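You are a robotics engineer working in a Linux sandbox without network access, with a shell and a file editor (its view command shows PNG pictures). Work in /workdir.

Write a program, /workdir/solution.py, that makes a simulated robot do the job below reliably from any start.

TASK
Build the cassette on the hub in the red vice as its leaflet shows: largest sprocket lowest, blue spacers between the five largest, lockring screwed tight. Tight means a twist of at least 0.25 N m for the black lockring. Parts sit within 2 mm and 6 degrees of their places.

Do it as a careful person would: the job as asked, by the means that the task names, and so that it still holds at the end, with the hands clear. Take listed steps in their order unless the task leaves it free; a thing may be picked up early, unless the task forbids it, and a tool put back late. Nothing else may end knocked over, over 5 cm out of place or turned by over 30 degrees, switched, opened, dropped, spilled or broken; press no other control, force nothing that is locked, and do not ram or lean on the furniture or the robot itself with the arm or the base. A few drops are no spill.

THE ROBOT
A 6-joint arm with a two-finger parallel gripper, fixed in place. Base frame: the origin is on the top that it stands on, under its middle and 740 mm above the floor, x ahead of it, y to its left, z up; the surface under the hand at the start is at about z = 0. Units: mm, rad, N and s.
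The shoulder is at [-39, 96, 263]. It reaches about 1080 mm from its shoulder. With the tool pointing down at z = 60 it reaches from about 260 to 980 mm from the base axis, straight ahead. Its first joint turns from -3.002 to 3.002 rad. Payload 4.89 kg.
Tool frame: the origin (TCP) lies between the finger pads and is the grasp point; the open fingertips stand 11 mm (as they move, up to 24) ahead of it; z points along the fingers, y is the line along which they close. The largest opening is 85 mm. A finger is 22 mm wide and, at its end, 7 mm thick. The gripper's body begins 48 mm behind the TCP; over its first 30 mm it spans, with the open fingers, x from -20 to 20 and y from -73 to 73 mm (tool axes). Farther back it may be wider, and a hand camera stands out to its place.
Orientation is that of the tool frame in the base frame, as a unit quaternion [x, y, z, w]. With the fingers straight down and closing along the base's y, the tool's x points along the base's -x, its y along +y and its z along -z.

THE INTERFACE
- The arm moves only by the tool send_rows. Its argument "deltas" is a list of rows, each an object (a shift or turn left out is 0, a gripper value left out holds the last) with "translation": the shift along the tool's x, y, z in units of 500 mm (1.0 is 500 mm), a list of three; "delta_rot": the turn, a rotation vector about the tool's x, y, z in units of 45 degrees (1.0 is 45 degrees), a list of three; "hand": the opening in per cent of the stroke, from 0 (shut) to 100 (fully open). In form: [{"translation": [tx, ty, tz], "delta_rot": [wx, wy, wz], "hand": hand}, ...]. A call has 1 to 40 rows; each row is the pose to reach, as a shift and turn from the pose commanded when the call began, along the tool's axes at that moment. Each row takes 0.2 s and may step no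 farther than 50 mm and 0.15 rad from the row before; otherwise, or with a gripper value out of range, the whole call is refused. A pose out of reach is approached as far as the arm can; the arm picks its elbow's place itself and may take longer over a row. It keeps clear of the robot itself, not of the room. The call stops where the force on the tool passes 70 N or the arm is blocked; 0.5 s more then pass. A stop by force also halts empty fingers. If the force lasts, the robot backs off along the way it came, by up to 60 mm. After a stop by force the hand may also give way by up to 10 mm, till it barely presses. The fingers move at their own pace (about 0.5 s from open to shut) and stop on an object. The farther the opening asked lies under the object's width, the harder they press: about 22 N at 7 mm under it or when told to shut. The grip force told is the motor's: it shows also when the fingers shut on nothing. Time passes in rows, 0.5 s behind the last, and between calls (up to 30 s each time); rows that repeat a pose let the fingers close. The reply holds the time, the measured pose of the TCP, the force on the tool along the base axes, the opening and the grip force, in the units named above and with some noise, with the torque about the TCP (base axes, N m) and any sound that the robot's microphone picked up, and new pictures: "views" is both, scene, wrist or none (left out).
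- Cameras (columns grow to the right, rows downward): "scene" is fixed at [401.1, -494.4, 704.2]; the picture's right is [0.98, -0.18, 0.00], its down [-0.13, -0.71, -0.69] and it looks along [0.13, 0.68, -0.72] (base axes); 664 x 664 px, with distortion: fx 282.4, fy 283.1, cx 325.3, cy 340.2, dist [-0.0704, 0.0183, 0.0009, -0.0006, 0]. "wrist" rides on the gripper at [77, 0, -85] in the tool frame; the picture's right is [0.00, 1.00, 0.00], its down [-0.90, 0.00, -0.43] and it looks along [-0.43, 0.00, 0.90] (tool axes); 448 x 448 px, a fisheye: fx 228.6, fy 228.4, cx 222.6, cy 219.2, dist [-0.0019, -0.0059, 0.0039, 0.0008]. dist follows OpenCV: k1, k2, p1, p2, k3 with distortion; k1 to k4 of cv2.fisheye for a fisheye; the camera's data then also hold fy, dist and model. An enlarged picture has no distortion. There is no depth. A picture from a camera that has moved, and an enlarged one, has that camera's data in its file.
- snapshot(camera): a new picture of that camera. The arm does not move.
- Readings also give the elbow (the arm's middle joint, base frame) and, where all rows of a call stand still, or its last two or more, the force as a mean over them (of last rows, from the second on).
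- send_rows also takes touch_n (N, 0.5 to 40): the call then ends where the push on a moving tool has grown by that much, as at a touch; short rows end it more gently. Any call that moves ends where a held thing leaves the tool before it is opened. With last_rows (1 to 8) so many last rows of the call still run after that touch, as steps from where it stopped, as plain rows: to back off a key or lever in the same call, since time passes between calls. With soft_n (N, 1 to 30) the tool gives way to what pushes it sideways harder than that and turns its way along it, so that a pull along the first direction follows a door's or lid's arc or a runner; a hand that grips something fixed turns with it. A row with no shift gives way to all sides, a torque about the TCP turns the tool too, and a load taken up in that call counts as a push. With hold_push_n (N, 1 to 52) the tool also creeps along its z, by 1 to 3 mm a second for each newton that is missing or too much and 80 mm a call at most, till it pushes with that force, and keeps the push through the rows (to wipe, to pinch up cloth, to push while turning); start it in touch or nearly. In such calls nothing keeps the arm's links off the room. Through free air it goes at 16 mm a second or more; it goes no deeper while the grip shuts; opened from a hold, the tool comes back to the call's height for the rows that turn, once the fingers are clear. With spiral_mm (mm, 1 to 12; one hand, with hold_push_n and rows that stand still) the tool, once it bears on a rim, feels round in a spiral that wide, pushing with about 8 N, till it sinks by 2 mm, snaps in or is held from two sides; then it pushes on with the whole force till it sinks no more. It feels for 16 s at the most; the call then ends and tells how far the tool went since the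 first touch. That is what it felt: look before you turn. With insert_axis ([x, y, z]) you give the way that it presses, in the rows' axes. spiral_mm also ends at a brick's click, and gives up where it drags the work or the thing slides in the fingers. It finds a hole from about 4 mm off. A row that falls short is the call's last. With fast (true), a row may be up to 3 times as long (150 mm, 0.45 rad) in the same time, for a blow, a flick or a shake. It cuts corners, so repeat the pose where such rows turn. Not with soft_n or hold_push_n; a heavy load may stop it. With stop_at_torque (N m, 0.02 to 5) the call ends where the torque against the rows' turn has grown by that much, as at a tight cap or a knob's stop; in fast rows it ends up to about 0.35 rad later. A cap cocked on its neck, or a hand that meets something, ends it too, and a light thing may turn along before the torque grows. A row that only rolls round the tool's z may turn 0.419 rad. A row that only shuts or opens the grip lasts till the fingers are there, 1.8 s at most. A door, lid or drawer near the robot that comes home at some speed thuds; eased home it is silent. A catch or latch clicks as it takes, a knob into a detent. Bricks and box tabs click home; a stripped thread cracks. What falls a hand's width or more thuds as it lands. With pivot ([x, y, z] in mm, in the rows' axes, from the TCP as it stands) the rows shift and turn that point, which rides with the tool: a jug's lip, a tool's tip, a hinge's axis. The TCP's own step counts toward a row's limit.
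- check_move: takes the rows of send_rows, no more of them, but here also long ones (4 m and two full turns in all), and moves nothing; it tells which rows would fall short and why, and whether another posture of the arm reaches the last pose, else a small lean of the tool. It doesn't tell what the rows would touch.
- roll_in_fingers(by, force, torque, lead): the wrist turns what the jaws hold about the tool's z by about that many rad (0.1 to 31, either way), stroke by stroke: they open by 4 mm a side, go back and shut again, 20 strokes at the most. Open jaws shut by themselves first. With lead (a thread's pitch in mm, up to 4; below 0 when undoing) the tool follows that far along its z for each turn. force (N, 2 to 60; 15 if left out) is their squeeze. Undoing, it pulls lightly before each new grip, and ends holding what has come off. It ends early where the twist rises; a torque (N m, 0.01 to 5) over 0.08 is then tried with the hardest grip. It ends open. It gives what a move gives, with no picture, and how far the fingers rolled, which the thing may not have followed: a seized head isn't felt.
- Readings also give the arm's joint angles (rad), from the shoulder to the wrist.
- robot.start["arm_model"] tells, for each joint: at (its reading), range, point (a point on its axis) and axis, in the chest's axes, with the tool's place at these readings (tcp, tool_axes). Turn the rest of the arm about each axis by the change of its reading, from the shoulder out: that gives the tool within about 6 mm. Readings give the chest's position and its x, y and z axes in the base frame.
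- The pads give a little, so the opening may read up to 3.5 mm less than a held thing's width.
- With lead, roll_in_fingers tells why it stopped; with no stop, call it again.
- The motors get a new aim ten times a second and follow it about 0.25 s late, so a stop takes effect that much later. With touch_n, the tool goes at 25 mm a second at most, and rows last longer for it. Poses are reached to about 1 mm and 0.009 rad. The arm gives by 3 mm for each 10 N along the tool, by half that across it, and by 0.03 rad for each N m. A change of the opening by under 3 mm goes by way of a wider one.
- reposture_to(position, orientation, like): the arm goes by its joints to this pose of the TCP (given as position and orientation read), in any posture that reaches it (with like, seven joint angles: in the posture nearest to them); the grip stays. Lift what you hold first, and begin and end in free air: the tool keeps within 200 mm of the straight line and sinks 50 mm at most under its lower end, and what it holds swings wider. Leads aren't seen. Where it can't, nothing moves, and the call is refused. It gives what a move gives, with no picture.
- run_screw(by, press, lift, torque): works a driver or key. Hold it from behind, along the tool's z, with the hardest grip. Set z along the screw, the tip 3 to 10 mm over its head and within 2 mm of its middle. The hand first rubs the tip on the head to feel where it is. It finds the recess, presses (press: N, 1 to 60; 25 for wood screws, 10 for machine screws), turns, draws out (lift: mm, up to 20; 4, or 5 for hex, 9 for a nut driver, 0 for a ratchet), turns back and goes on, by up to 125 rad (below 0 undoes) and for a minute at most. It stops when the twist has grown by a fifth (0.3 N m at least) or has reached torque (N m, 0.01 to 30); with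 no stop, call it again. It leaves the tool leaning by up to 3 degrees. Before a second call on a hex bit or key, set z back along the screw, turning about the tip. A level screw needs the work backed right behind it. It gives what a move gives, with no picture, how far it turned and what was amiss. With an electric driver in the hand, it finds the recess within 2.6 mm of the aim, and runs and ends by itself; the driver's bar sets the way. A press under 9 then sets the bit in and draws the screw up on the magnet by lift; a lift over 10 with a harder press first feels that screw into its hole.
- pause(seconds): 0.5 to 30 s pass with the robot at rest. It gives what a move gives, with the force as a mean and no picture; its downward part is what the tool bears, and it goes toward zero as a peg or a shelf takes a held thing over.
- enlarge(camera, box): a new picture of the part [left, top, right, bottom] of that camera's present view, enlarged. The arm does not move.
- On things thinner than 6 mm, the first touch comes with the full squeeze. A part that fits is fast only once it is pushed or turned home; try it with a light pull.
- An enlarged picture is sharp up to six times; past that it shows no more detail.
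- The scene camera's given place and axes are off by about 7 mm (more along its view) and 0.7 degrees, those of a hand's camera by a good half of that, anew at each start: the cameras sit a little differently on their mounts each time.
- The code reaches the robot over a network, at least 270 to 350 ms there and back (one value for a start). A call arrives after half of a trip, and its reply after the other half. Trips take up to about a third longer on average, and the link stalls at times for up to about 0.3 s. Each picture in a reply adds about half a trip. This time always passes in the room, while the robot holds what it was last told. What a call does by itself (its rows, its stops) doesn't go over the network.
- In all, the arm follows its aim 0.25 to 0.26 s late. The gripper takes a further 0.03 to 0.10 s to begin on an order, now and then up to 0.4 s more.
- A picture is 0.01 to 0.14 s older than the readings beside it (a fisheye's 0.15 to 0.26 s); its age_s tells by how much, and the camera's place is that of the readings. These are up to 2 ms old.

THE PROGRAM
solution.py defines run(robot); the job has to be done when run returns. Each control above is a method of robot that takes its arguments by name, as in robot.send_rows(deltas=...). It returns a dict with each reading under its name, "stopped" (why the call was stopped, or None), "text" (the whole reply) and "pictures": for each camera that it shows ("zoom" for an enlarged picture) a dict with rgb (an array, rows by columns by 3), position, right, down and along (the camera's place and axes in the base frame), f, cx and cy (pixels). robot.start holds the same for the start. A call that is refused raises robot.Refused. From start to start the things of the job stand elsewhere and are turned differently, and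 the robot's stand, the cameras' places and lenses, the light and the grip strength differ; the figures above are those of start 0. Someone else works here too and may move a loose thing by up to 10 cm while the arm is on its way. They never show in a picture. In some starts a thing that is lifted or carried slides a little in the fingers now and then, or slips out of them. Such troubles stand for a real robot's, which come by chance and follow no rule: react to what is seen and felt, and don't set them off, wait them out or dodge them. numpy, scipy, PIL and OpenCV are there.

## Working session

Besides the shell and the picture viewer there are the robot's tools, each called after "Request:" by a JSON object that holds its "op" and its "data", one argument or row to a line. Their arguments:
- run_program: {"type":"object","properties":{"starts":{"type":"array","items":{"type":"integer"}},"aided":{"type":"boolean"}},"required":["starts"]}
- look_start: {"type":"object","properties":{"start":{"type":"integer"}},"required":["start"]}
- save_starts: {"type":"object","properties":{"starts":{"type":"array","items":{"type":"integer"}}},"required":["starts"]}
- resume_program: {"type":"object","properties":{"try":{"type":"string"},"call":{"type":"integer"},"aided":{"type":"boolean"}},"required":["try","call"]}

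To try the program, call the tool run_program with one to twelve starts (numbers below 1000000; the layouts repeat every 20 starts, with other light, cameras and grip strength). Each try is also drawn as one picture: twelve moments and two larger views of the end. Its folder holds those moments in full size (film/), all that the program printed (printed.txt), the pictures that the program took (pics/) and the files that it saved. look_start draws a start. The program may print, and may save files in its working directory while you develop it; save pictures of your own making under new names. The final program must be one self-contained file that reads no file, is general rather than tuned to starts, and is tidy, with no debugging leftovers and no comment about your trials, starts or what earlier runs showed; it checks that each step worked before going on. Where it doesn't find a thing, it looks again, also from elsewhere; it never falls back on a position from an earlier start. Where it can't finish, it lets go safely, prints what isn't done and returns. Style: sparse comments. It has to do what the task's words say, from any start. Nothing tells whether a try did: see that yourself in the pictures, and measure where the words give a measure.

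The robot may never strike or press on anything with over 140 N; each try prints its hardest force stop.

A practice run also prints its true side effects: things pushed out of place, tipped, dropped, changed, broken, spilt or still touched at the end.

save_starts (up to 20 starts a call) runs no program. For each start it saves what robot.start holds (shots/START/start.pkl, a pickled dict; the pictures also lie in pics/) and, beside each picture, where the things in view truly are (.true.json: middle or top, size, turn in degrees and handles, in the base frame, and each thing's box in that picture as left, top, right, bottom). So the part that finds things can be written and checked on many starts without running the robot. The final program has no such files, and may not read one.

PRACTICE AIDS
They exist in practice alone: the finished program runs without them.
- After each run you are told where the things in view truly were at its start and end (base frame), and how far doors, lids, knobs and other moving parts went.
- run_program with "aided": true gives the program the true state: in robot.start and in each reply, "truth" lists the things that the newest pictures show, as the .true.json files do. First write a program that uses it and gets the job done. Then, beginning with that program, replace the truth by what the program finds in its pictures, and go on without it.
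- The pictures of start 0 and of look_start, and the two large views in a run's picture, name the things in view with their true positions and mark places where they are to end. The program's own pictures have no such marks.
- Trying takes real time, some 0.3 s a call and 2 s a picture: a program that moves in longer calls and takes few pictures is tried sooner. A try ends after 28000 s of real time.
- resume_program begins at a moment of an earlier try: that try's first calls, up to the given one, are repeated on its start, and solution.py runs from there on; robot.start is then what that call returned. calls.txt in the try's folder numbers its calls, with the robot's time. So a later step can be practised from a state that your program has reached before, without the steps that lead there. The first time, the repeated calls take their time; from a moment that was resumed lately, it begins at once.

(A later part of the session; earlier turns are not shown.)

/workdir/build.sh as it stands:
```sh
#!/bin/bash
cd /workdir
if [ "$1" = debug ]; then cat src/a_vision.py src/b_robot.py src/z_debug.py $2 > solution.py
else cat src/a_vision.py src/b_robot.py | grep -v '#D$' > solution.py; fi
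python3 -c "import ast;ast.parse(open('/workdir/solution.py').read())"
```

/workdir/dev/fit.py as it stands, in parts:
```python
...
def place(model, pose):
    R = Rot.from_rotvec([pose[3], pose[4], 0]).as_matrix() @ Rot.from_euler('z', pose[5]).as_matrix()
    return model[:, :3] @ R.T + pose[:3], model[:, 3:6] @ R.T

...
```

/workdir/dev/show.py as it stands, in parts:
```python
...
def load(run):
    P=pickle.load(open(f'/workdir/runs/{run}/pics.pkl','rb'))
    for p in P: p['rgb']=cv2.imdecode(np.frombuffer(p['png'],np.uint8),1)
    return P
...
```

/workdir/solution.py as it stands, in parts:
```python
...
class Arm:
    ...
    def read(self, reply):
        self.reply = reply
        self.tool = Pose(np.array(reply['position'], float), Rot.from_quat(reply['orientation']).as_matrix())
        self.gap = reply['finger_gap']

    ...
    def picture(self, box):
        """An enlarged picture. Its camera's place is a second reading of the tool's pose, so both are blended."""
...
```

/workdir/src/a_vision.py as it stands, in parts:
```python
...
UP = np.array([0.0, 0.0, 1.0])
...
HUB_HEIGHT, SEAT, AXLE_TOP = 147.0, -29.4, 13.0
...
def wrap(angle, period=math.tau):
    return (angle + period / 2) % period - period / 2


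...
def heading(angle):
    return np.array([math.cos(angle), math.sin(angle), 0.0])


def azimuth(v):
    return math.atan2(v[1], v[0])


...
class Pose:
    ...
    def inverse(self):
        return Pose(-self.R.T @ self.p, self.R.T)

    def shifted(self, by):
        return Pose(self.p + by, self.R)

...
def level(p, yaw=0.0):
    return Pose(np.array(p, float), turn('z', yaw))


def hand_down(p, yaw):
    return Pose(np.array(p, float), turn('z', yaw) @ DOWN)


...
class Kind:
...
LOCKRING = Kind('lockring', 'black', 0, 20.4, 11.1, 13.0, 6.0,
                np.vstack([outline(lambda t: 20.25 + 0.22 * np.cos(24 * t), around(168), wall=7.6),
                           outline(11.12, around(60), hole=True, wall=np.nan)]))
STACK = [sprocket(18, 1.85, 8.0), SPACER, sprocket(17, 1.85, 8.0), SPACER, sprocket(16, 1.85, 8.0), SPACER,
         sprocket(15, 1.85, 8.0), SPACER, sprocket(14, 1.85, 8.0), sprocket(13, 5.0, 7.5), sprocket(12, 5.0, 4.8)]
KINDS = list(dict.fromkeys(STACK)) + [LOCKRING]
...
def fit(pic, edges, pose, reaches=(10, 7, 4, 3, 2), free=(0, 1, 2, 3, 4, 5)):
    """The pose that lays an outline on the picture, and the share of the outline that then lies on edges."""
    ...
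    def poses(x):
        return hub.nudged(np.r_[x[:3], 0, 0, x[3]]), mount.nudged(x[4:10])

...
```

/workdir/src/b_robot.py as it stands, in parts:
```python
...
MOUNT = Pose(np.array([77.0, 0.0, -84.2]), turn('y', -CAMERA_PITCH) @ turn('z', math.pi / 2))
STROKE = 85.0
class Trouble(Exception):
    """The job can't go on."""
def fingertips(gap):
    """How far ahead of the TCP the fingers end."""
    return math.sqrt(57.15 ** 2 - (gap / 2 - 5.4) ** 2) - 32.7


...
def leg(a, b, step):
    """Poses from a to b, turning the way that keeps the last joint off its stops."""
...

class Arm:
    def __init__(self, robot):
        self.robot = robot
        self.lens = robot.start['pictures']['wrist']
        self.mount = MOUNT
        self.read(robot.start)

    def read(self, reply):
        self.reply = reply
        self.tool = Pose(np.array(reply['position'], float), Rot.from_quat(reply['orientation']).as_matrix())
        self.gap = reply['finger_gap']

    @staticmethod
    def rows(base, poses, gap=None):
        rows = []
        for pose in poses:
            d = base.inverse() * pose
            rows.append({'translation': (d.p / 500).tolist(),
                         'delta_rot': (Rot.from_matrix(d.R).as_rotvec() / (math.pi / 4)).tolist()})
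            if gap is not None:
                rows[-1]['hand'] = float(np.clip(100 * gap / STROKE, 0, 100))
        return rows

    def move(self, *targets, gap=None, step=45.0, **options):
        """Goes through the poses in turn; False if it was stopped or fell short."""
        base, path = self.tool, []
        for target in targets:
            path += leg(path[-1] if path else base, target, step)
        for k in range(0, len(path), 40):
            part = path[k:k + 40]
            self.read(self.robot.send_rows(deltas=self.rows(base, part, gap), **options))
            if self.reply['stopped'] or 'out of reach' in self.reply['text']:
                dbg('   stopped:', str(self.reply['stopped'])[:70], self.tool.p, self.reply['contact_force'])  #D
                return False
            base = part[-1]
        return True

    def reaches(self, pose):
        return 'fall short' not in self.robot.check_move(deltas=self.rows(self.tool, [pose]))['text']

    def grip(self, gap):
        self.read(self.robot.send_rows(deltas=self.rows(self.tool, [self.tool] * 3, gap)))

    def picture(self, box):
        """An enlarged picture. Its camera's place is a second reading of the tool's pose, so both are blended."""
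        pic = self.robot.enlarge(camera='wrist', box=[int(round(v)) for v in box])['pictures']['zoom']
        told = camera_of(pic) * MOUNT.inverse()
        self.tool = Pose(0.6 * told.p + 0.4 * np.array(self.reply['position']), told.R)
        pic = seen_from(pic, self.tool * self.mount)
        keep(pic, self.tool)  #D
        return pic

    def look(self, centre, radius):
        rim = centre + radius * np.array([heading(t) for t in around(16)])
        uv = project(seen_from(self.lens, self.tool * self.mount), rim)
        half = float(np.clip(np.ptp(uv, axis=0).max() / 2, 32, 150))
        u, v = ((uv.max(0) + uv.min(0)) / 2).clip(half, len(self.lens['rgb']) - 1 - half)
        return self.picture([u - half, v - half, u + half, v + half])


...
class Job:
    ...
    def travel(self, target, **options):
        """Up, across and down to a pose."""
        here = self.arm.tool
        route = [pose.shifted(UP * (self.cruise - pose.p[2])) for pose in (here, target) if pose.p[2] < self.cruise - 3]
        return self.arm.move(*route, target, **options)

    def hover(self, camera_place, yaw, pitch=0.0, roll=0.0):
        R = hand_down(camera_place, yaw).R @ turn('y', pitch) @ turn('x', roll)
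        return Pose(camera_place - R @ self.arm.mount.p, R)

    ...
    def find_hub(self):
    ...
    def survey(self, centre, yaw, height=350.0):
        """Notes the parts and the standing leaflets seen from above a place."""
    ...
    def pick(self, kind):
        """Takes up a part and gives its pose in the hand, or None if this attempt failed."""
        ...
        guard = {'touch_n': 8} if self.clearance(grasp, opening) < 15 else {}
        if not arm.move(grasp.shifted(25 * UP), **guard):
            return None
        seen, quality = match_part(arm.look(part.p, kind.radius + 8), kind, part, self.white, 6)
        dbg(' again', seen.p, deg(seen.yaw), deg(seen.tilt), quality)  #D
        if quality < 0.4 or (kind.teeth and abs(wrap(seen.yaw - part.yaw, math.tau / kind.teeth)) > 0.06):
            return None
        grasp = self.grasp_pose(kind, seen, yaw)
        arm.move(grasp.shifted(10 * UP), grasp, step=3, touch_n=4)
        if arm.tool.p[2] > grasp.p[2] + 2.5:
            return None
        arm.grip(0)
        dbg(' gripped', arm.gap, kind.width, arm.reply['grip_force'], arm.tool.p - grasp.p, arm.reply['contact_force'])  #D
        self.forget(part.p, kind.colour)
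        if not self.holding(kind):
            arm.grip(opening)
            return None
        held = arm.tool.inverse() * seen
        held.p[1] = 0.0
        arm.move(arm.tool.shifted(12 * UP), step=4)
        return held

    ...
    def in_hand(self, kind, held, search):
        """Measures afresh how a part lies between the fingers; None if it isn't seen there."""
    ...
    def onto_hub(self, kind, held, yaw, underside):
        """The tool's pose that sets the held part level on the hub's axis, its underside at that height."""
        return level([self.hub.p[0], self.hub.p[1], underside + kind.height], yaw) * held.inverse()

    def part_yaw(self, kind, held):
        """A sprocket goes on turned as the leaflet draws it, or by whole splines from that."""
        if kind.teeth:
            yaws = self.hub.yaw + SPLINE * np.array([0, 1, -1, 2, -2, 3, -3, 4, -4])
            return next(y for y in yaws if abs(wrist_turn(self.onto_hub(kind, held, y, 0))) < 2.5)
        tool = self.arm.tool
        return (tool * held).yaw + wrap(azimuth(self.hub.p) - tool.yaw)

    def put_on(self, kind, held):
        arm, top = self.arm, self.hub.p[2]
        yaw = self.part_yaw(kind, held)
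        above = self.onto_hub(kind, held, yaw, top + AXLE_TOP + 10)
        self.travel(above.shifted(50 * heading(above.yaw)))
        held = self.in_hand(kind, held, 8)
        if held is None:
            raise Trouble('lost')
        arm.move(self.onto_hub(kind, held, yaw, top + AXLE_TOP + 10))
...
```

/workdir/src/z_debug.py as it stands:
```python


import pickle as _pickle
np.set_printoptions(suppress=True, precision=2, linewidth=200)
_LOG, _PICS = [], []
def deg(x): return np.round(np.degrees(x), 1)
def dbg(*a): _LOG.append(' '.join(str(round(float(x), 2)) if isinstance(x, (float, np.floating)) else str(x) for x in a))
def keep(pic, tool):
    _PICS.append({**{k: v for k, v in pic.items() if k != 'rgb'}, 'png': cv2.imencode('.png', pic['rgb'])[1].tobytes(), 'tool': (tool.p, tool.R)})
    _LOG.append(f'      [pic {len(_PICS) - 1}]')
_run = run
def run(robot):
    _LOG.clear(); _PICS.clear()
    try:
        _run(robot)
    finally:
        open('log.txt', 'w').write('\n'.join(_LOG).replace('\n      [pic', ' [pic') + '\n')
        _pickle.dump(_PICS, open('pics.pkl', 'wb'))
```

View /workdir/tmp/a.png

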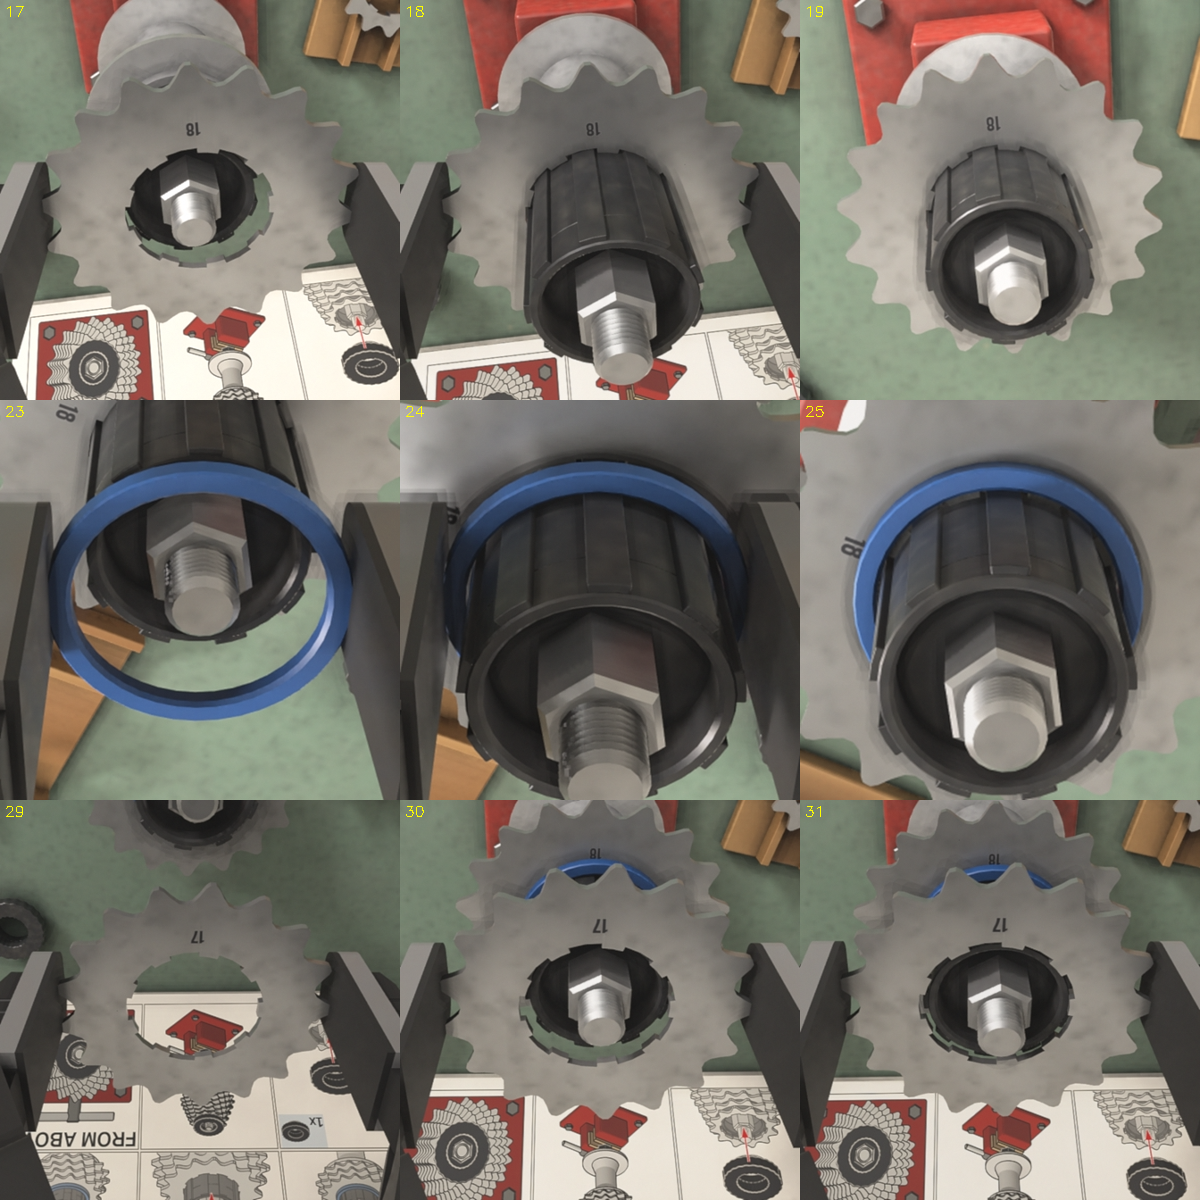

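```bash
cd /workdir && cp solution.py tmp/sol_009.py && cat > tmp/x1.py <<'EOF'

def run(robot):
    arm = Arm(robot)
    print(arm.tool.p)
    r = robot.send_rows(deltas=[{}]*10, hold_push_n=6, spiral_mm=2)
    print(r['text'])
    arm.read(r)
    print(arm.tool.p)
    arm.picture([150,150,300,300])
    _pickle.dump(_PICS, open('pics.pkl', 'wb'))
EOF
./build.sh debug tmp/x1.py
```

```text
(no output)
```

Request:
{"op": "resume_program", "data": {
  "try": "009_start0",
  "call": 88
}}

```text
start 0: the program crashed; ended at 140 s after 0 calls; force stops 0; side effects: cs is still touched; picture: runs/010_start0/film.png
truly, at the start (base frame, mm): eighteen-tooth sprocket middle [396.0, 68.0, 15.0], turned -13.0 degrees; sprocket spacer middle [789.0, 268.0, 15.0], turned -3.0 degrees; seventeen-tooth sprocket middle [420.0, 170.0, 15.0], turned -13.0 degrees; sprocket spacer middle [866.0, 119.0, 15.0], turned -3.0 degrees; sixteen-tooth sprocket middle [444.0, 270.0, 15.0], turned -13.0 degrees; sprocket spacer middle [870.0, 194.0, 15.0], turned -3.0 degrees; fifteen-tooth sprocket middle [493.0, 45.0, 15.0], turned -13.0 degrees; sprocket spacer middle [874.0, 268.0, 15.0], turned -3.0 degrees; fourteen-tooth sprocket middle [517.0, 147.0, 15.0], turned -13.0 degrees; thirteen-tooth sprocket middle [541.0, 247.0, 16.0], turned -13.0 degrees; twelve-tooth sprocket middle [781.0, 133.0, 16.0], turned -3.0 degrees; black lockring middle [755.0, 385.0, 7.0], turned 18.0 degrees; leaflet middle [75.0, 542.0, 133.0], turned 0.0 degrees; ball ring middle [280.0, 348.0, 8.0], turned 0.0 degrees; leaflet middle [551.0, 533.0, 133.0], turned 1.0 degrees; large ball cage middle [185.0, 383.0, 3.0], turned 0.0 degrees
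truly, at the end (base frame, mm): eighteen-tooth sprocket middle [650.0, 258.0, 119.0], turned 0.0 degrees; sprocket spacer middle [650.0, 258.0, 121.0], turned -69.0 degrees; seventeen-tooth sprocket middle [651.0, 258.0, 148.0], turned 0.0 degrees; sprocket spacer middle [866.0, 119.0, 15.0], turned -3.0 degrees; sixteen-tooth sprocket middle [444.0, 270.0, 15.0], turned -13.0 degrees; sprocket spacer middle [870.0, 194.0, 15.0], turned -3.0 degrees; fifteen-tooth sprocket middle [493.0, 45.0, 15.0], turned -13.0 degrees; sprocket spacer middle [874.0, 268.0, 15.0], turned -3.0 degrees; fourteen-tooth sprocket middle [517.0, 147.0, 15.0], turned -13.0 degrees; thirteen-tooth sprocket middle [541.0, 247.0, 16.0], turned -13.0 degrees; twelve-tooth sprocket middle [781.0, 133.0, 16.0], turned -3.0 degrees; black lockring middle [755.0, 385.0, 7.0], turned 18.0 degrees; spacer rest middle [827.0, 196.0, 7.0], turned -3.0 degrees; sprocket rest middle [469.0, 159.0, 7.0], turned -13.0 degrees; leaflet middle [551.0, 533.0, 133.0], turned 1.0 degrees; valve core box middle [985.0, 173.0, 12.0], turned -5.0 degrees
Traceback (most recent call last):
  File "solution.py", line 852, in run
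    arm = Arm(robot)
  File "solution.py", line 459, in __init__
    self.lens = robot.start['pictures']['wrist']
                ~~~~~~~~~~~~~~~~~~~~~~~^^^^^^^^^
KeyError: 'wrist'
```

```bash
cd /workdir && cat > tmp/x1.py <<'EOF'

def run(robot):
    r = robot.pause(seconds=0.5); print(r['position'], r['contact_force'])
    r = robot.send_rows(deltas=[{}]*10, hold_push_n=6, spiral_mm=2)
    print(r['text'])
    robot.enlarge(camera='wrist', box=[150,130,300,280])
    r = robot.pause(seconds=0.5); print(r['position'], r['contact_force'])
    import os; print(os.getcwd(), os.path.exists('/workdir/runs/009_start0/log.txt'))
EOF
./build.sh debug tmp/x1.py
```

```text
(no output)
```

Request:
{"op": "resume_program", "data": {
  "try": "009_start0",
  "call": 88
}}

```text
start 0: the program ran to its end; ended at 148 s after 4 calls; force stops 0; side effects: cs is still touched; cs is still touched; picture: runs/011_start0/film.png
truly, at the start (base frame, mm): eighteen-tooth sprocket middle [396.0, 68.0, 15.0], turned -13.0 degrees; sprocket spacer middle [789.0, 268.0, 15.0], turned -3.0 degrees; seventeen-tooth sprocket middle [420.0, 170.0, 15.0], turned -13.0 degrees; sprocket spacer middle [866.0, 119.0, 15.0], turned -3.0 degrees; sixteen-tooth sprocket middle [444.0, 270.0, 15.0], turned -13.0 degrees; sprocket spacer middle [870.0, 194.0, 15.0], turned -3.0 degrees; fifteen-tooth sprocket middle [493.0, 45.0, 15.0], turned -13.0 degrees; sprocket spacer middle [874.0, 268.0, 15.0], turned -3.0 degrees; fourteen-tooth sprocket middle [517.0, 147.0, 15.0], turned -13.0 degrees; thirteen-tooth sprocket middle [541.0, 247.0, 16.0], turned -13.0 degrees; twelve-tooth sprocket middle [781.0, 133.0, 16.0], turned -3.0 degrees; black lockring middle [755.0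, 385.0, 7.0], turned 18.0 degrees; leaflet middle [75.0, 542.0, 133.0], turned 0.0 degrees; ball ring middle [280.0, 348.0, 8.0], turned 0.0 degrees; leaflet middle [551.0, 533.0, 133.0], turned 1.0 degrees; large ball cage middle [185.0, 383.0, 3.0], turned 0.0 degrees
truly, at the end (base frame, mm): eighteen-tooth sprocket middle [650.0, 257.0, 119.0], turned 0.0 degrees; sprocket spacer middle [650.0, 257.0, 121.0], turned -69.0 degrees; seventeen-tooth sprocket middle [650.0, 258.0, 126.0], turned 0.0 degrees; sprocket spacer middle [866.0, 119.0, 15.0], turned -3.0 degrees; sixteen-tooth sprocket middle [444.0, 270.0, 15.0], turned -13.0 degrees; sprocket spacer middle [870.0, 194.0, 15.0], turned -3.0 degrees; fifteen-tooth sprocket middle [493.0, 45.0, 15.0], turned -13.0 degrees; sprocket spacer middle [874.0, 268.0, 15.0], turned -3.0 degrees; fourteen-tooth sprocket middle [517.0, 147.0, 15.0], turned -13.0 degrees; thirteen-tooth sprocket middle [541.0, 247.0, 16.0], turned -13.0 degrees; twelve-tooth sprocket middle [781.0, 133.0, 16.0], turned -3.0 degrees; black lockring middle [755.0, 385.0, 7.0], turned 18.0 degrees; spacer rest middle [827.0, 196.0, 7.0], turned -3.0 degrees; sprocket rest middle [469.0, 159.0, 7.0], turned -13.0 degrees; leaflet middle [551.0, 533.0, 133.0], turned 1.0 degrees; valve core box middle [985.0, 173.0, 12.0], turned -5.0 degrees
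[650.5, 254.0, 158.5] [-0.7, -0.6, 1.0]
time: 145.4
position: [650.0, 253.6, 136.3]
orientation: [0.708, -0.706, -0.004, -0.004]
contact_force: [0.1, -1.0, 0.1]
mean force: [-0.94, -0.28, 2.15]
torque: [0.0, -0.03, 0.01]
finger_gap: 70.0
grip_force: 22.2
joint angles: [0.19, 0.552, 0.0, 1.702, 2.255, 1.559, -1.381]
elbow: [278.2, 48.4, 624.6]
joints allow a turn about the tool's z of: [4.363, -1.571]
the tool went since the first touch: [-0.7, -0.4, -21.9]
chest position: [-0.0, 0.0, 262.8]
chest axes: [[1.0, 0.0, 0.0], [0.0, 1.0, 0.0], [0.0, 0.0, 1.0]]
stopped in row 10: it sank and bears again, or is held from two sides; the commanded pose is now the measured one
[650.0, 253.6, 136.3] [-1.1, -0.1, -0.3]
/workdir/runs/011_start0 True
```

```bash
cd /workdir && cat runs/011_start0/printed.txt; ls runs/011_start0/pics | tail -3
```

```text
[650.5, 254.0, 158.5] [-0.7, -0.6, 1.0]
time: 145.4
position: [650.0, 253.6, 136.3]
orientation: [0.708, -0.706, -0.004, -0.004]
contact_force: [0.1, -1.0, 0.1]
mean force: [-0.94, -0.28, 2.15]
torque: [0.0, -0.03, 0.01]
finger_gap: 70.0
grip_force: 22.2
joint angles: [0.19, 0.552, 0.0, 1.702, 2.255, 1.559, -1.381]
elbow: [278.2, 48.4, 624.6]
joints allow a turn about the tool's z of: [4.363, -1.571]
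the tool went since the first touch: [-0.7, -0.4, -21.9]
chest position: [-0.0, 0.0, 262.8]
chest axes: [[1.0, 0.0, 0.0], [0.0, 1.0, 0.0], [0.0, 0.0, 1.0]]
stopped in row 10: it sank and bears again, or is held from two sides; the commanded pose is now the measured one
[650.0, 253.6, 136.3] [-1.1, -0.1, -0.3]
/workdir/runs/011_start0 True
110_zoom.png
113_zoom.json
113_zoom.png
```

```bash
cd /workdir && cat > tmp/x1.py <<'EOF'

def run(robot):
    arm = Arm(robot)
    cmd = arm.tool
    def go(target, step=45, extra=0, label='', **o):
        nonlocal cmd
        path = leg(cmd, target, step) + [target] * extra
        arm.read(robot.send_rows(deltas=arm.rows(cmd, path), **o))
        d = target.p - cmd.p
        cmd = target
        print(f'{label:8s}', d, 'err', arm.tool.p - cmd.p, deg(Rot.from_matrix(arm.tool.R @ cmd.R.T).as_rotvec()), arm.reply['stopped'], arm.reply['time'])
    rng = np.random.default_rng(0)
    for k in range(5):
        p = [rng.uniform(400, 800), rng.uniform(0, 400), 300]
        T = hand_down(p, rng.uniform(-1, 1.5))
        go(T, label='far')
        if k % 2 == 0:
            go(T, label='still')
            go(T, extra=5, label='still')
        go(T.shifted(-60 * UP), label='down60')
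        go(T, label='up60') if k == 1 else None
        go(T.shifted(-70 * UP), step=3, label='down10', touch_n=4)
        go(T.shifted(-72 * UP), step=3, label='down2')
        go(T.shifted(-72 * UP + [1, 0, 0]), step=3, label='x1')
        go(T.shifted(-72 * UP + [0, 0, 0]), step=3, label='x-1')
        go(T.shifted(-72 * UP + [0, 1, 0]), step=3, label='y1')
        go(T.shifted(-90 * UP + [0, 1, 0]), step=1.5, label='down18', touch_n=4)
        go(T, label='up')
EOF
./build.sh debug tmp/x1.py
```

```text
(no output)
```

Request:
{"op": "run_program", "data": {
  "starts": [0]
}}

```text
start 0: the program ran to its end; ended at 93 s after 52 calls; force stops 0; side effects: none; picture: runs/012_start0/film.png
truly, at the start (base frame, mm): eighteen-tooth sprocket middle [396.0, 68.0, 15.0], turned -13.0 degrees; sprocket spacer middle [789.0, 268.0, 15.0], turned -3.0 degrees; seventeen-tooth sprocket middle [420.0, 170.0, 15.0], turned -13.0 degrees; sprocket spacer middle [866.0, 119.0, 15.0], turned -3.0 degrees; sixteen-tooth sprocket middle [444.0, 270.0, 15.0], turned -13.0 degrees; sprocket spacer middle [870.0, 194.0, 15.0], turned -3.0 degrees; fifteen-tooth sprocket middle [493.0, 45.0, 15.0], turned -13.0 degrees; sprocket spacer middle [874.0, 268.0, 15.0], turned -3.0 degrees; fourteen-tooth sprocket middle [517.0, 147.0, 15.0], turned -13.0 degrees; thirteen-tooth sprocket middle [541.0, 247.0, 16.0], turned -13.0 degrees; twelve-tooth sprocket middle [781.0, 133.0, 16.0], turned -3.0 degrees; black lockring middle [755.0, 385.0, 7.0], turned 18.0 degrees; leaflet middle [75.0, 542.0, 133.0], turned 0.0 degrees; ball ring middle [280.0, 348.0, 8.0], turned 0.0 degrees; leaflet middle [551.0, 533.0, 133.0], turned 1.0 degrees; large ball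 cage middle [185.0, 383.0, 3.0], turned 0.0 degrees
truly, at the end (base frame, mm): eighteen-tooth sprocket middle [396.0, 68.0, 15.0], turned -13.0 degrees; sprocket spacer middle [789.0, 268.0, 15.0], turned -3.0 degrees; seventeen-tooth sprocket middle [420.0, 170.0, 15.0], turned -13.0 degrees; sprocket spacer middle [866.0, 119.0, 15.0], turned -3.0 degrees; sixteen-tooth sprocket middle [444.0, 270.0, 15.0], turned -13.0 degrees; sprocket spacer middle [870.0, 194.0, 15.0], turned -3.0 degrees; fifteen-tooth sprocket middle [493.0, 45.0, 15.0], turned -13.0 degrees; sprocket spacer middle [874.0, 268.0, 15.0], turned -3.0 degrees; fourteen-tooth sprocket middle [517.0, 147.0, 15.0], turned -13.0 degrees; thirteen-tooth sprocket middle [541.0, 247.0, 16.0], turned -13.0 degrees; twelve-tooth sprocket middle [781.0, 133.0, 16.0], turned -3.0 degrees; black lockring middle [755.0, 385.0, 7.0], turned 18.0 degrees; spacer rest middle [827.0, 196.0, 7.0], turned -3.0 degrees; chain box middle [980.0, -52.0, 14.0], turned 93.0 degrees; puncture kit middle [990.0, 73.0, 11.0], turned 86.0 degrees; valve core box middle [985.0, 173.0, 12.0], turned -5.0 degrees
r [0.19 0.49 1.3 ] [ 0.2 -0.  -0. ] None 36.5
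down18   [  0.   0. -18.] err [0.19 1.29 0.8 ] [ 0.2 -0.  -0. ] None 39.7
up       [ 0. -1. 90.] err [0.49 1.09 0.9 ] [ 0.1 -0.2 -0. ] None 41.2
far      [236.04 -33.51   0.  ] err [0.05 1.7  1.2 ] [-0.2  0.1  0.2] None 43.5
still    [0. 0. 0.] err [-0.45  1.9   1.4 ] [-0.2 -0.   0.3] None 44.6
still    [0. 0. 0.] err [-0.45  1.9   1.4 ] [-0.2 -0.   0.3] None 46.7
down60   [  0.   0. -60.] err [-1.05  3.6   0.7 ] [-0.4  0.1  0.3] None 47.9
down10   [  0.   0. -10.] err [-0.35  2.8   0.  ] [-0.2 -0.   0.3] None 49.6
down2    [ 0.  0. -2.] err [-0.75  1.9   0.  ] [-0.2 -0.   0.3] None 50.7
x1       [1. 0. 0.] err [-0.05  1.7   0.  ] [-0.2 -0.   0.3] None 51.7
x-1      [-1.  0.  0.] err [-0.25  2.   -1.  ] [-0.2 -0.   0.3] None 52.8
y1       [0. 1. 0.] err [0.95 1.2  0.1 ] [-0.2 -0.   0.3] None 53.9
down18   [  0.   0. -18.] err [-0.35  0.8   0.3 ] [-0.2 -0.   0.3] None 57.2
up       [ 0. -1. 90.] err [-1.65 -2.4   1.  ] [-0.2 -0.2  0.3] None 58.7
far      [131.37  34.54   0.  ] err [ 0.07  1.36 -1.9 ] [-0.1  0.3  0.2] None 61.6
down60   [  0.   0. -60.] err [-1.13  2.26 -0.7 ] [ 0.1  0.1 -0.2] None 62.9
down10   [  0.   0. -10.] err [-0.73  1.06  0.  ] [ 0.1  0.1 -0.1] None 64.6
down2    [ 0.  0. -2.] err [-0.73  1.06 -0.2 ] [ 0.1  0.1 -0.1] None 65.6
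x1       [1. 0. 0.] err [-0.13  1.06  0.1 ] [ 0.1  0.1 -0.1] None 66.7
x-1      [-1.  0.  0.] err [ 0.87  1.36 -1.  ] [ 0.1  0.1 -0.1] None 67.8
y1       [0. 1. 0.] err [ 1.07  1.26 -0.2 ] [ 0.1  0.1 -0.1] None 69.1
down18   [  0.   0. -18.] err [ 0.07  0.76 -0.6 ] [ 0.1  0.1 -0.1] None 72.3
up       [ 0. -1. 90.] err [-0.93  1.46  1.5 ] [-0.1  0.1 -0.1] None 73.8
far      [ -31.07 -312.91    0.  ] err [-0.36  0.37  0.2 ] [0.1 0.2 0.1] None 77.2
still    [0. 0. 0.] err [-0.26  0.77  0.1 ] [-0.1  0.2 -0. ] None 78.3
still    [0. 0. 0.] err [-0.26  0.77  0.1 ] [-0.1  0.2 -0. ] None 80.5
down60   [  0.   0. -60.] err [-1.56  0.37  1.  ] [-0.1  0.2 -0. ] None 81.8
down10   [  0.   0. -10.] err [-0.46  1.27 -0.5 ] [-0.1  0.2 -0. ] None 83.6
down2    [ 0.  0. -2.] err [-0.36  1.27 -0.4 ] [-0.1  0.2 -0. ] None 84.6
x1       [1. 0. 0.] err [-0.46  0.87 -0.4 ] [-0.1  0.2 -0. ] None 85.7
x-1      [-1.  0.  0.] err [-0.56  1.17 -0.2 ] [-0.2  0.1 -0. ] None 86.8
y1       [0. 1. 0.] err [-0.46  1.17  0.5 ] [-0.1  0.2 -0. ] None 87.8
down18   [  0.   0. -18.] err [0.44 0.37 0.  ] [-0.1  0.2 -0. ] None 91.1
up       [ 0. -1. 90.] err [ 0.24  1.17 -0.4 ] [-0.2  0.1 -0. ] None 92.6
```

```bash
cd /workdir && python3 - <<'EOF'
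import re
s=open('src/b_robot.py').read()

old=s[s.index("class Arm:"):s.index("    def picture(self, box):")]
new='''class Arm:
    def __init__(self, robot):
        self.robot = robot
        self.lens = robot.start['pictures']['wrist']
        self.mount = MOUNT
        self.read(robot.start)

    def read(self, reply, aim=None):
        """Takes in a reply; aim is the pose that is now commanded, where that is known."""
        self.reply = reply
        self.tool = Pose(np.array(reply['position'], float), Rot.from_quat(reply['orientation']).as_matrix())
        self.gap = reply['finger_gap']
        self.aim = aim if aim is not None and np.linalg.norm(aim.p - self.tool.p) < 7 else self.tool
        return reply

    def rows(self, poses, gap=None):
        rows = []
        for pose in poses:
            d = self.aim.inverse() * pose
            rows.append({'translation': (d.p / 500).tolist(),
                         'delta_rot': (Rot.from_matrix(d.R).as_rotvec() / (math.pi / 4)).tolist()})
            if gap is not None:
                rows[-1]['hand'] = float(np.clip(100 * gap / STROKE, 0, 100))
        return rows

    def send(self, poses, gap=None, **options):
        reply = self.robot.send_rows(deltas=self.rows(poses, gap), **options)
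        arrived = not reply['stopped'] and 'out of reach' not in reply['text']
        self.read(reply, poses[-1] if arrived and 'hold_push_n' not in options else None)
        if not arrived: dbg('   stopped:', str(reply['stopped'])[:130], self.tool.p, reply['contact_force'])  #D
        return arrived

    def move(self, *targets, gap=None, step=45.0, **options):
        """Goes through the poses in turn; False if it was stopped or fell short."""
        path = []
        for target in targets:
            path += leg(path[-1] if path else self.aim, target, step)
        return all(self.send(path[k:k + 40], gap, **options) for k in range(0, len(path), 40))

    def trimmed(self, pose):
        """The aim that brings the tool to a pose near by, allowing for how far it now lags its aim."""
        return Pose(pose.p + self.aim.p - self.tool.p, self.aim.R @ self.tool.R.T @ pose.R)

    def reaches(self, pose):
        return 'fall short' not in self.robot.check_move(deltas=self.rows([pose]))['text']

    def grip(self, gap):
        self.send([self.aim] * 3, gap)

    def feel_in(self, width):
        """Presses lightly and circles till what is held sinks into its place."""
        self.send([self.aim] * 10, hold_push_n=6, spiral_mm=width)

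'''
s=s.replace(old,new)
s=s.replace("        here = self.arm.tool\n","        here = self.arm.aim\n")

old=s[s.index("    def put_on(self, kind, held):"):]
new='''    def underside(self, kind, held):
        return (self.arm.tool * held).p[2] - kind.height

    def slide_on(self, kind, held, yaw):
        """Lowers a part from over the axle onto the splines; its pose in the hand, or None where it won't go on."""
        arm, top = self.arm, self.hub.p[2]
        seat = top - 5 if kind is LOCKRING else self.stack_top
        for twist in (0.0, 0.04, -0.04, 0.0):
            arm.move(self.onto_hub(kind, held, yaw + twist, top + 3), step=5, touch_n=4)
            held = self.in_hand(kind, held, 3)
            if held is None:
                return None
            dbg(' off', (arm.tool * held).p - self.hub.p, deg(wrap((arm.tool * held).yaw - yaw)), deg((arm.tool * held).tilt))  #D
            down = [arm.trimmed(self.onto_hub(kind, held, yaw + twist, z)) for z in (top + 1.5, seat - 1)]
            arm.move(*down, step=1.5, touch_n=5)
            dbg(' lowered: under-top', self.underside(kind, held) - top, 'under-seat', self.underside(kind, held) - seat, 'xy', (arm.tool * held).p - self.hub.p, arm.reply['contact_force'], arm.reply['torque'])  #D
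            if self.underside(kind, held) > top - 1.3:
                arm.feel_in(2)
                dbg(' felt: under-top', self.underside(kind, held) - top, 'under-seat', self.underside(kind, held) - seat, 'xy', (arm.tool * held).p - self.hub.p, arm.reply['contact_force'], arm.reply['torque'])  #D
            held = self.in_hand(kind, held, 3) or held
            if self.underside(kind, held) < top - 1.3 or kind is LOCKRING:
                return held
        return None

    def put_on(self, kind, held):
        arm, top = self.arm, self.hub.p[2]
        yaw = self.part_yaw(kind, held)
        above = self.onto_hub(kind, held, yaw, top + AXLE_TOP + 10)
        self.travel(above.shifted(50 * heading(above.yaw)))
        held = self.in_hand(kind, held, 8)
        if held is None:
            raise Trouble('lost')
        arm.move(self.onto_hub(kind, held, yaw, top + AXLE_TOP + 10))
        held = self.slide_on(kind, held, yaw)
        if held is None:
            raise Trouble('stuck')
        arm.grip(min(kind.width + 9, STROKE))
        if kind is LOCKRING:
            return self.tighten(held)
        arm.move(arm.aim.shifted(UP * (self.cruise - arm.aim.p[2])))
        want = level([self.hub.p[0], self.hub.p[1], self.stack_top + kind.height], yaw)
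        arm.move(self.hover(want.p + 150 * UP, arm.aim.yaw))
        pose, quality = fit(arm.look(want.p, kind.radius + 8), kind.edges, want, (8, 5, 3, 2))
        dbg(' seated', pose.p - want.p, deg(wrap(pose.yaw - yaw)), deg(pose.tilt), quality)  #D
        self.built.append(kind)

    def tighten(self, held):
        arm = self.arm
        ring = arm.tool * held
        arm.look(ring.p, 40)
        dbg('ring top', ring.p - self.hub.p)  #D
        arm.move(arm.trimmed(hand_down([self.hub.p[0], self.hub.p[1], ring.p[2] - 5 + fingertips(LOCKRING.width)], arm.aim.yaw)), step=2, touch_n=5)
        mark(self, 'roll')  #D
        for k in range(3):
            arm.read(arm.robot.roll_in_fingers(by=15, force=15, torque=0.4, lead=1.0))
            dbg(arm.reply['text'])  #D
            arm.look(self.hub.p, 40)
        arm.move(arm.aim.shifted(80 * UP))

    def build(self):
        if self.hub is None:
            self.find_hub()
            for side in (0.0, 1.57):
                self.survey(self.hub.p, azimuth(self.hub.p) + side)
        for kind in (STACK + [LOCKRING])[len(self.built):]:
            mark(self, kind.name)  #D
            for _ in range(4):
                held = self.pick(kind)
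                if held is not None:
                    self.put_on(kind, held)
                    break


def run(robot):
    job = Job(robot)
    try:
        job.build()
    except Trouble as trouble:
        print('Not done:', trouble)
'''
s=s.replace(old,new)
s=s.replace("        arm.move(grasp.shifted(10 * UP), grasp, step=3, touch_n=4)","        arm.move(grasp.shifted(8 * UP), step=4, touch_n=4)\n        arm.move(arm.trimmed(grasp), step=2, touch_n=4)")
s=s.replace("arm.move(arm.tool.shifted(12 * UP), step=4)","arm.move(arm.aim.shifted(12 * UP), step=4)")
open('src/b_robot.py','w').write(s)
EOF
cat > src/z_debug.py <<'EOF'


import pickle as _pickle
np.set_printoptions(suppress=True, precision=2, linewidth=200)
_LOG, _PICS, _STATES = [], [], {}
RESUME = None
def deg(x): return np.round(np.degrees(x), 1)
def dbg(*a): _LOG.append(' '.join(str(round(float(x), 2)) if isinstance(x, (float, np.floating)) else str(x) for x in a))
def keep(pic, tool):
    _PICS.append({**{k: v for k, v in pic.items() if k != 'rgb'}, 'png': cv2.imencode('.png', pic['rgb'])[1].tobytes(), 'tool': (tool.p, tool.R), 'call': _N[0]})
    _LOG.append(f'      [pic {len(_PICS) - 1}]')
_N = [0]
class _Counted:
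    def __init__(self, robot): self._r = robot; self.start = robot.start; self.Refused = robot.Refused
    def __getattr__(self, name):
        f = getattr(self._r, name)
        def g(**k):
            _N[0] += 1
            return f(**k)
        return g
def _plain(v):
    if isinstance(v, Pose): return ('Pose', v.p, v.R)
    if isinstance(v, Kind): return ('Kind', v.name)
    if isinstance(v, list): return [_plain(x) for x in v]
    return v
def _rich(v):
    if isinstance(v, tuple) and isinstance(v[0], str) and v[0] == 'Pose': return Pose(v[1], v[2])
    if isinstance(v, tuple) and isinstance(v[0], str) and v[0] == 'Kind': return next(k for k in KINDS if k.name == v[1])
    if isinstance(v, list): return [_rich(x) for x in v]
    return v
def mark(job, label):
    dbg('==', label, 'call', _N[0], 't', job.arm.reply['time'])
    _STATES[_N[0]] = _pickle.dumps(({k: _plain(v) for k, v in vars(job).items() if k not in ('arm', 'bench')},
        {k: _plain(v) if k != 'reply' else {a: b for a, b in v.items() if a != 'pictures'} for k, v in vars(job.arm).items() if k != 'robot'}))
def restore(job):
    j, a = _pickle.loads(_pickle.load(open(f'/workdir/runs/{RESUME[0]}/states.pkl', 'rb'))[RESUME[1]])
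    for k, v in j.items(): setattr(job, k, _rich(v))
    for k, v in a.items(): setattr(job.arm, k, _rich(v))
    _N[0] = RESUME[1]
_init = Job.__init__
def _init2(self, robot):
    if RESUME:
        robot.start = dict(robot.start, pictures={'wrist': None}, position=[0, 0, 0], orientation=[0, 0, 0, 1], finger_gap=0)
    _init(self, robot)
    if RESUME: restore(self)
Job.__init__ = _init2
_run = run
def run(robot):
    _LOG.clear(); _PICS.clear()
    try:
        _run(_Counted(robot))
    finally:
        open('log.txt', 'w').write('\n'.join(_LOG).replace('\n      [pic', ' [pic') + '\n')
        _pickle.dump(_PICS, open('pics.pkl', 'wb'))
        _pickle.dump(_STATES, open('states.pkl', 'wb'))
EOF
./build.sh debug
```

```text
(no output)
```

Request:
{"op": "run_program", "data": {
  "starts": [0]
}}

```text
start 0: the program ran to its end; ended at 604 s after 297 calls; force stops 0; side effects: none; picture: runs/013_start0/film.png
truly, at the start (base frame, mm): eighteen-tooth sprocket middle [396.0, 68.0, 15.0], turned -13.0 degrees; sprocket spacer middle [789.0, 268.0, 15.0], turned -3.0 degrees; seventeen-tooth sprocket middle [420.0, 170.0, 15.0], turned -13.0 degrees; sprocket spacer middle [866.0, 119.0, 15.0], turned -3.0 degrees; sixteen-tooth sprocket middle [444.0, 270.0, 15.0], turned -13.0 degrees; sprocket spacer middle [870.0, 194.0, 15.0], turned -3.0 degrees; fifteen-tooth sprocket middle [493.0, 45.0, 15.0], turned -13.0 degrees; sprocket spacer middle [874.0, 268.0, 15.0], turned -3.0 degrees; fourteen-tooth sprocket middle [517.0, 147.0, 15.0], turned -13.0 degrees; thirteen-tooth sprocket middle [541.0, 247.0, 16.0], turned -13.0 degrees; twelve-tooth sprocket middle [781.0, 133.0, 16.0], turned -3.0 degrees; black lockring middle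 [755.0, 385.0, 7.0], turned 18.0 degrees; leaflet middle [75.0, 542.0, 133.0], turned 0.0 degrees; ball ring middle [280.0, 348.0, 8.0], turned 0.0 degrees; leaflet middle [551.0, 533.0, 133.0], turned 1.0 degrees; large ball cage middle [185.0, 383.0, 3.0], turned 0.0 degrees
truly, at the end (base frame, mm): eighteen-tooth sprocket middle [650.0, 258.0, 119.0], turned 0.0 degrees; seventeen-tooth sprocket middle [650.0, 257.0, 124.0], turned 0.0 degrees; sixteen-tooth sprocket middle [650.0, 257.0, 129.0], turned 0.0 degrees; fifteen-tooth sprocket middle [650.0, 258.0, 134.0], turned 0.0 degrees; fourteen-tooth sprocket middle [650.0, 258.0, 139.0], turned 0.0 degrees; thirteen-tooth sprocket middle [650.0, 258.0, 142.0], turned 0.0 degrees; twelve-tooth sprocket middle [650.0, 258.0, 147.0], turned 0.0 degrees; black lockring middle [650.0, 258.0, 150.0], turned -173.0 degrees; spacer rest middle [827.0, 196.0, 7.0], turned -3.0 degrees; sprocket rest middle [469.0, 159.0, 7.0], turned -13.0 degrees; leaflet middle [551.0, 533.0, 133.0], turned 1.0 degrees; valve core box middle [985.0, 173.0, 12.0], turned -5.0 degrees; gear ring middle [280.0, 258.0, 15.0], turned 0.0 degrees; ball ring middle [280.0, 348.0, 8.0], turned 0.0 degrees; planet cage middle [280.0, 168.0, 14.0], turned 0.0 degrees; puncture kit middle [990.0, 73.0, 11.0], turned 86.0 degrees
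```

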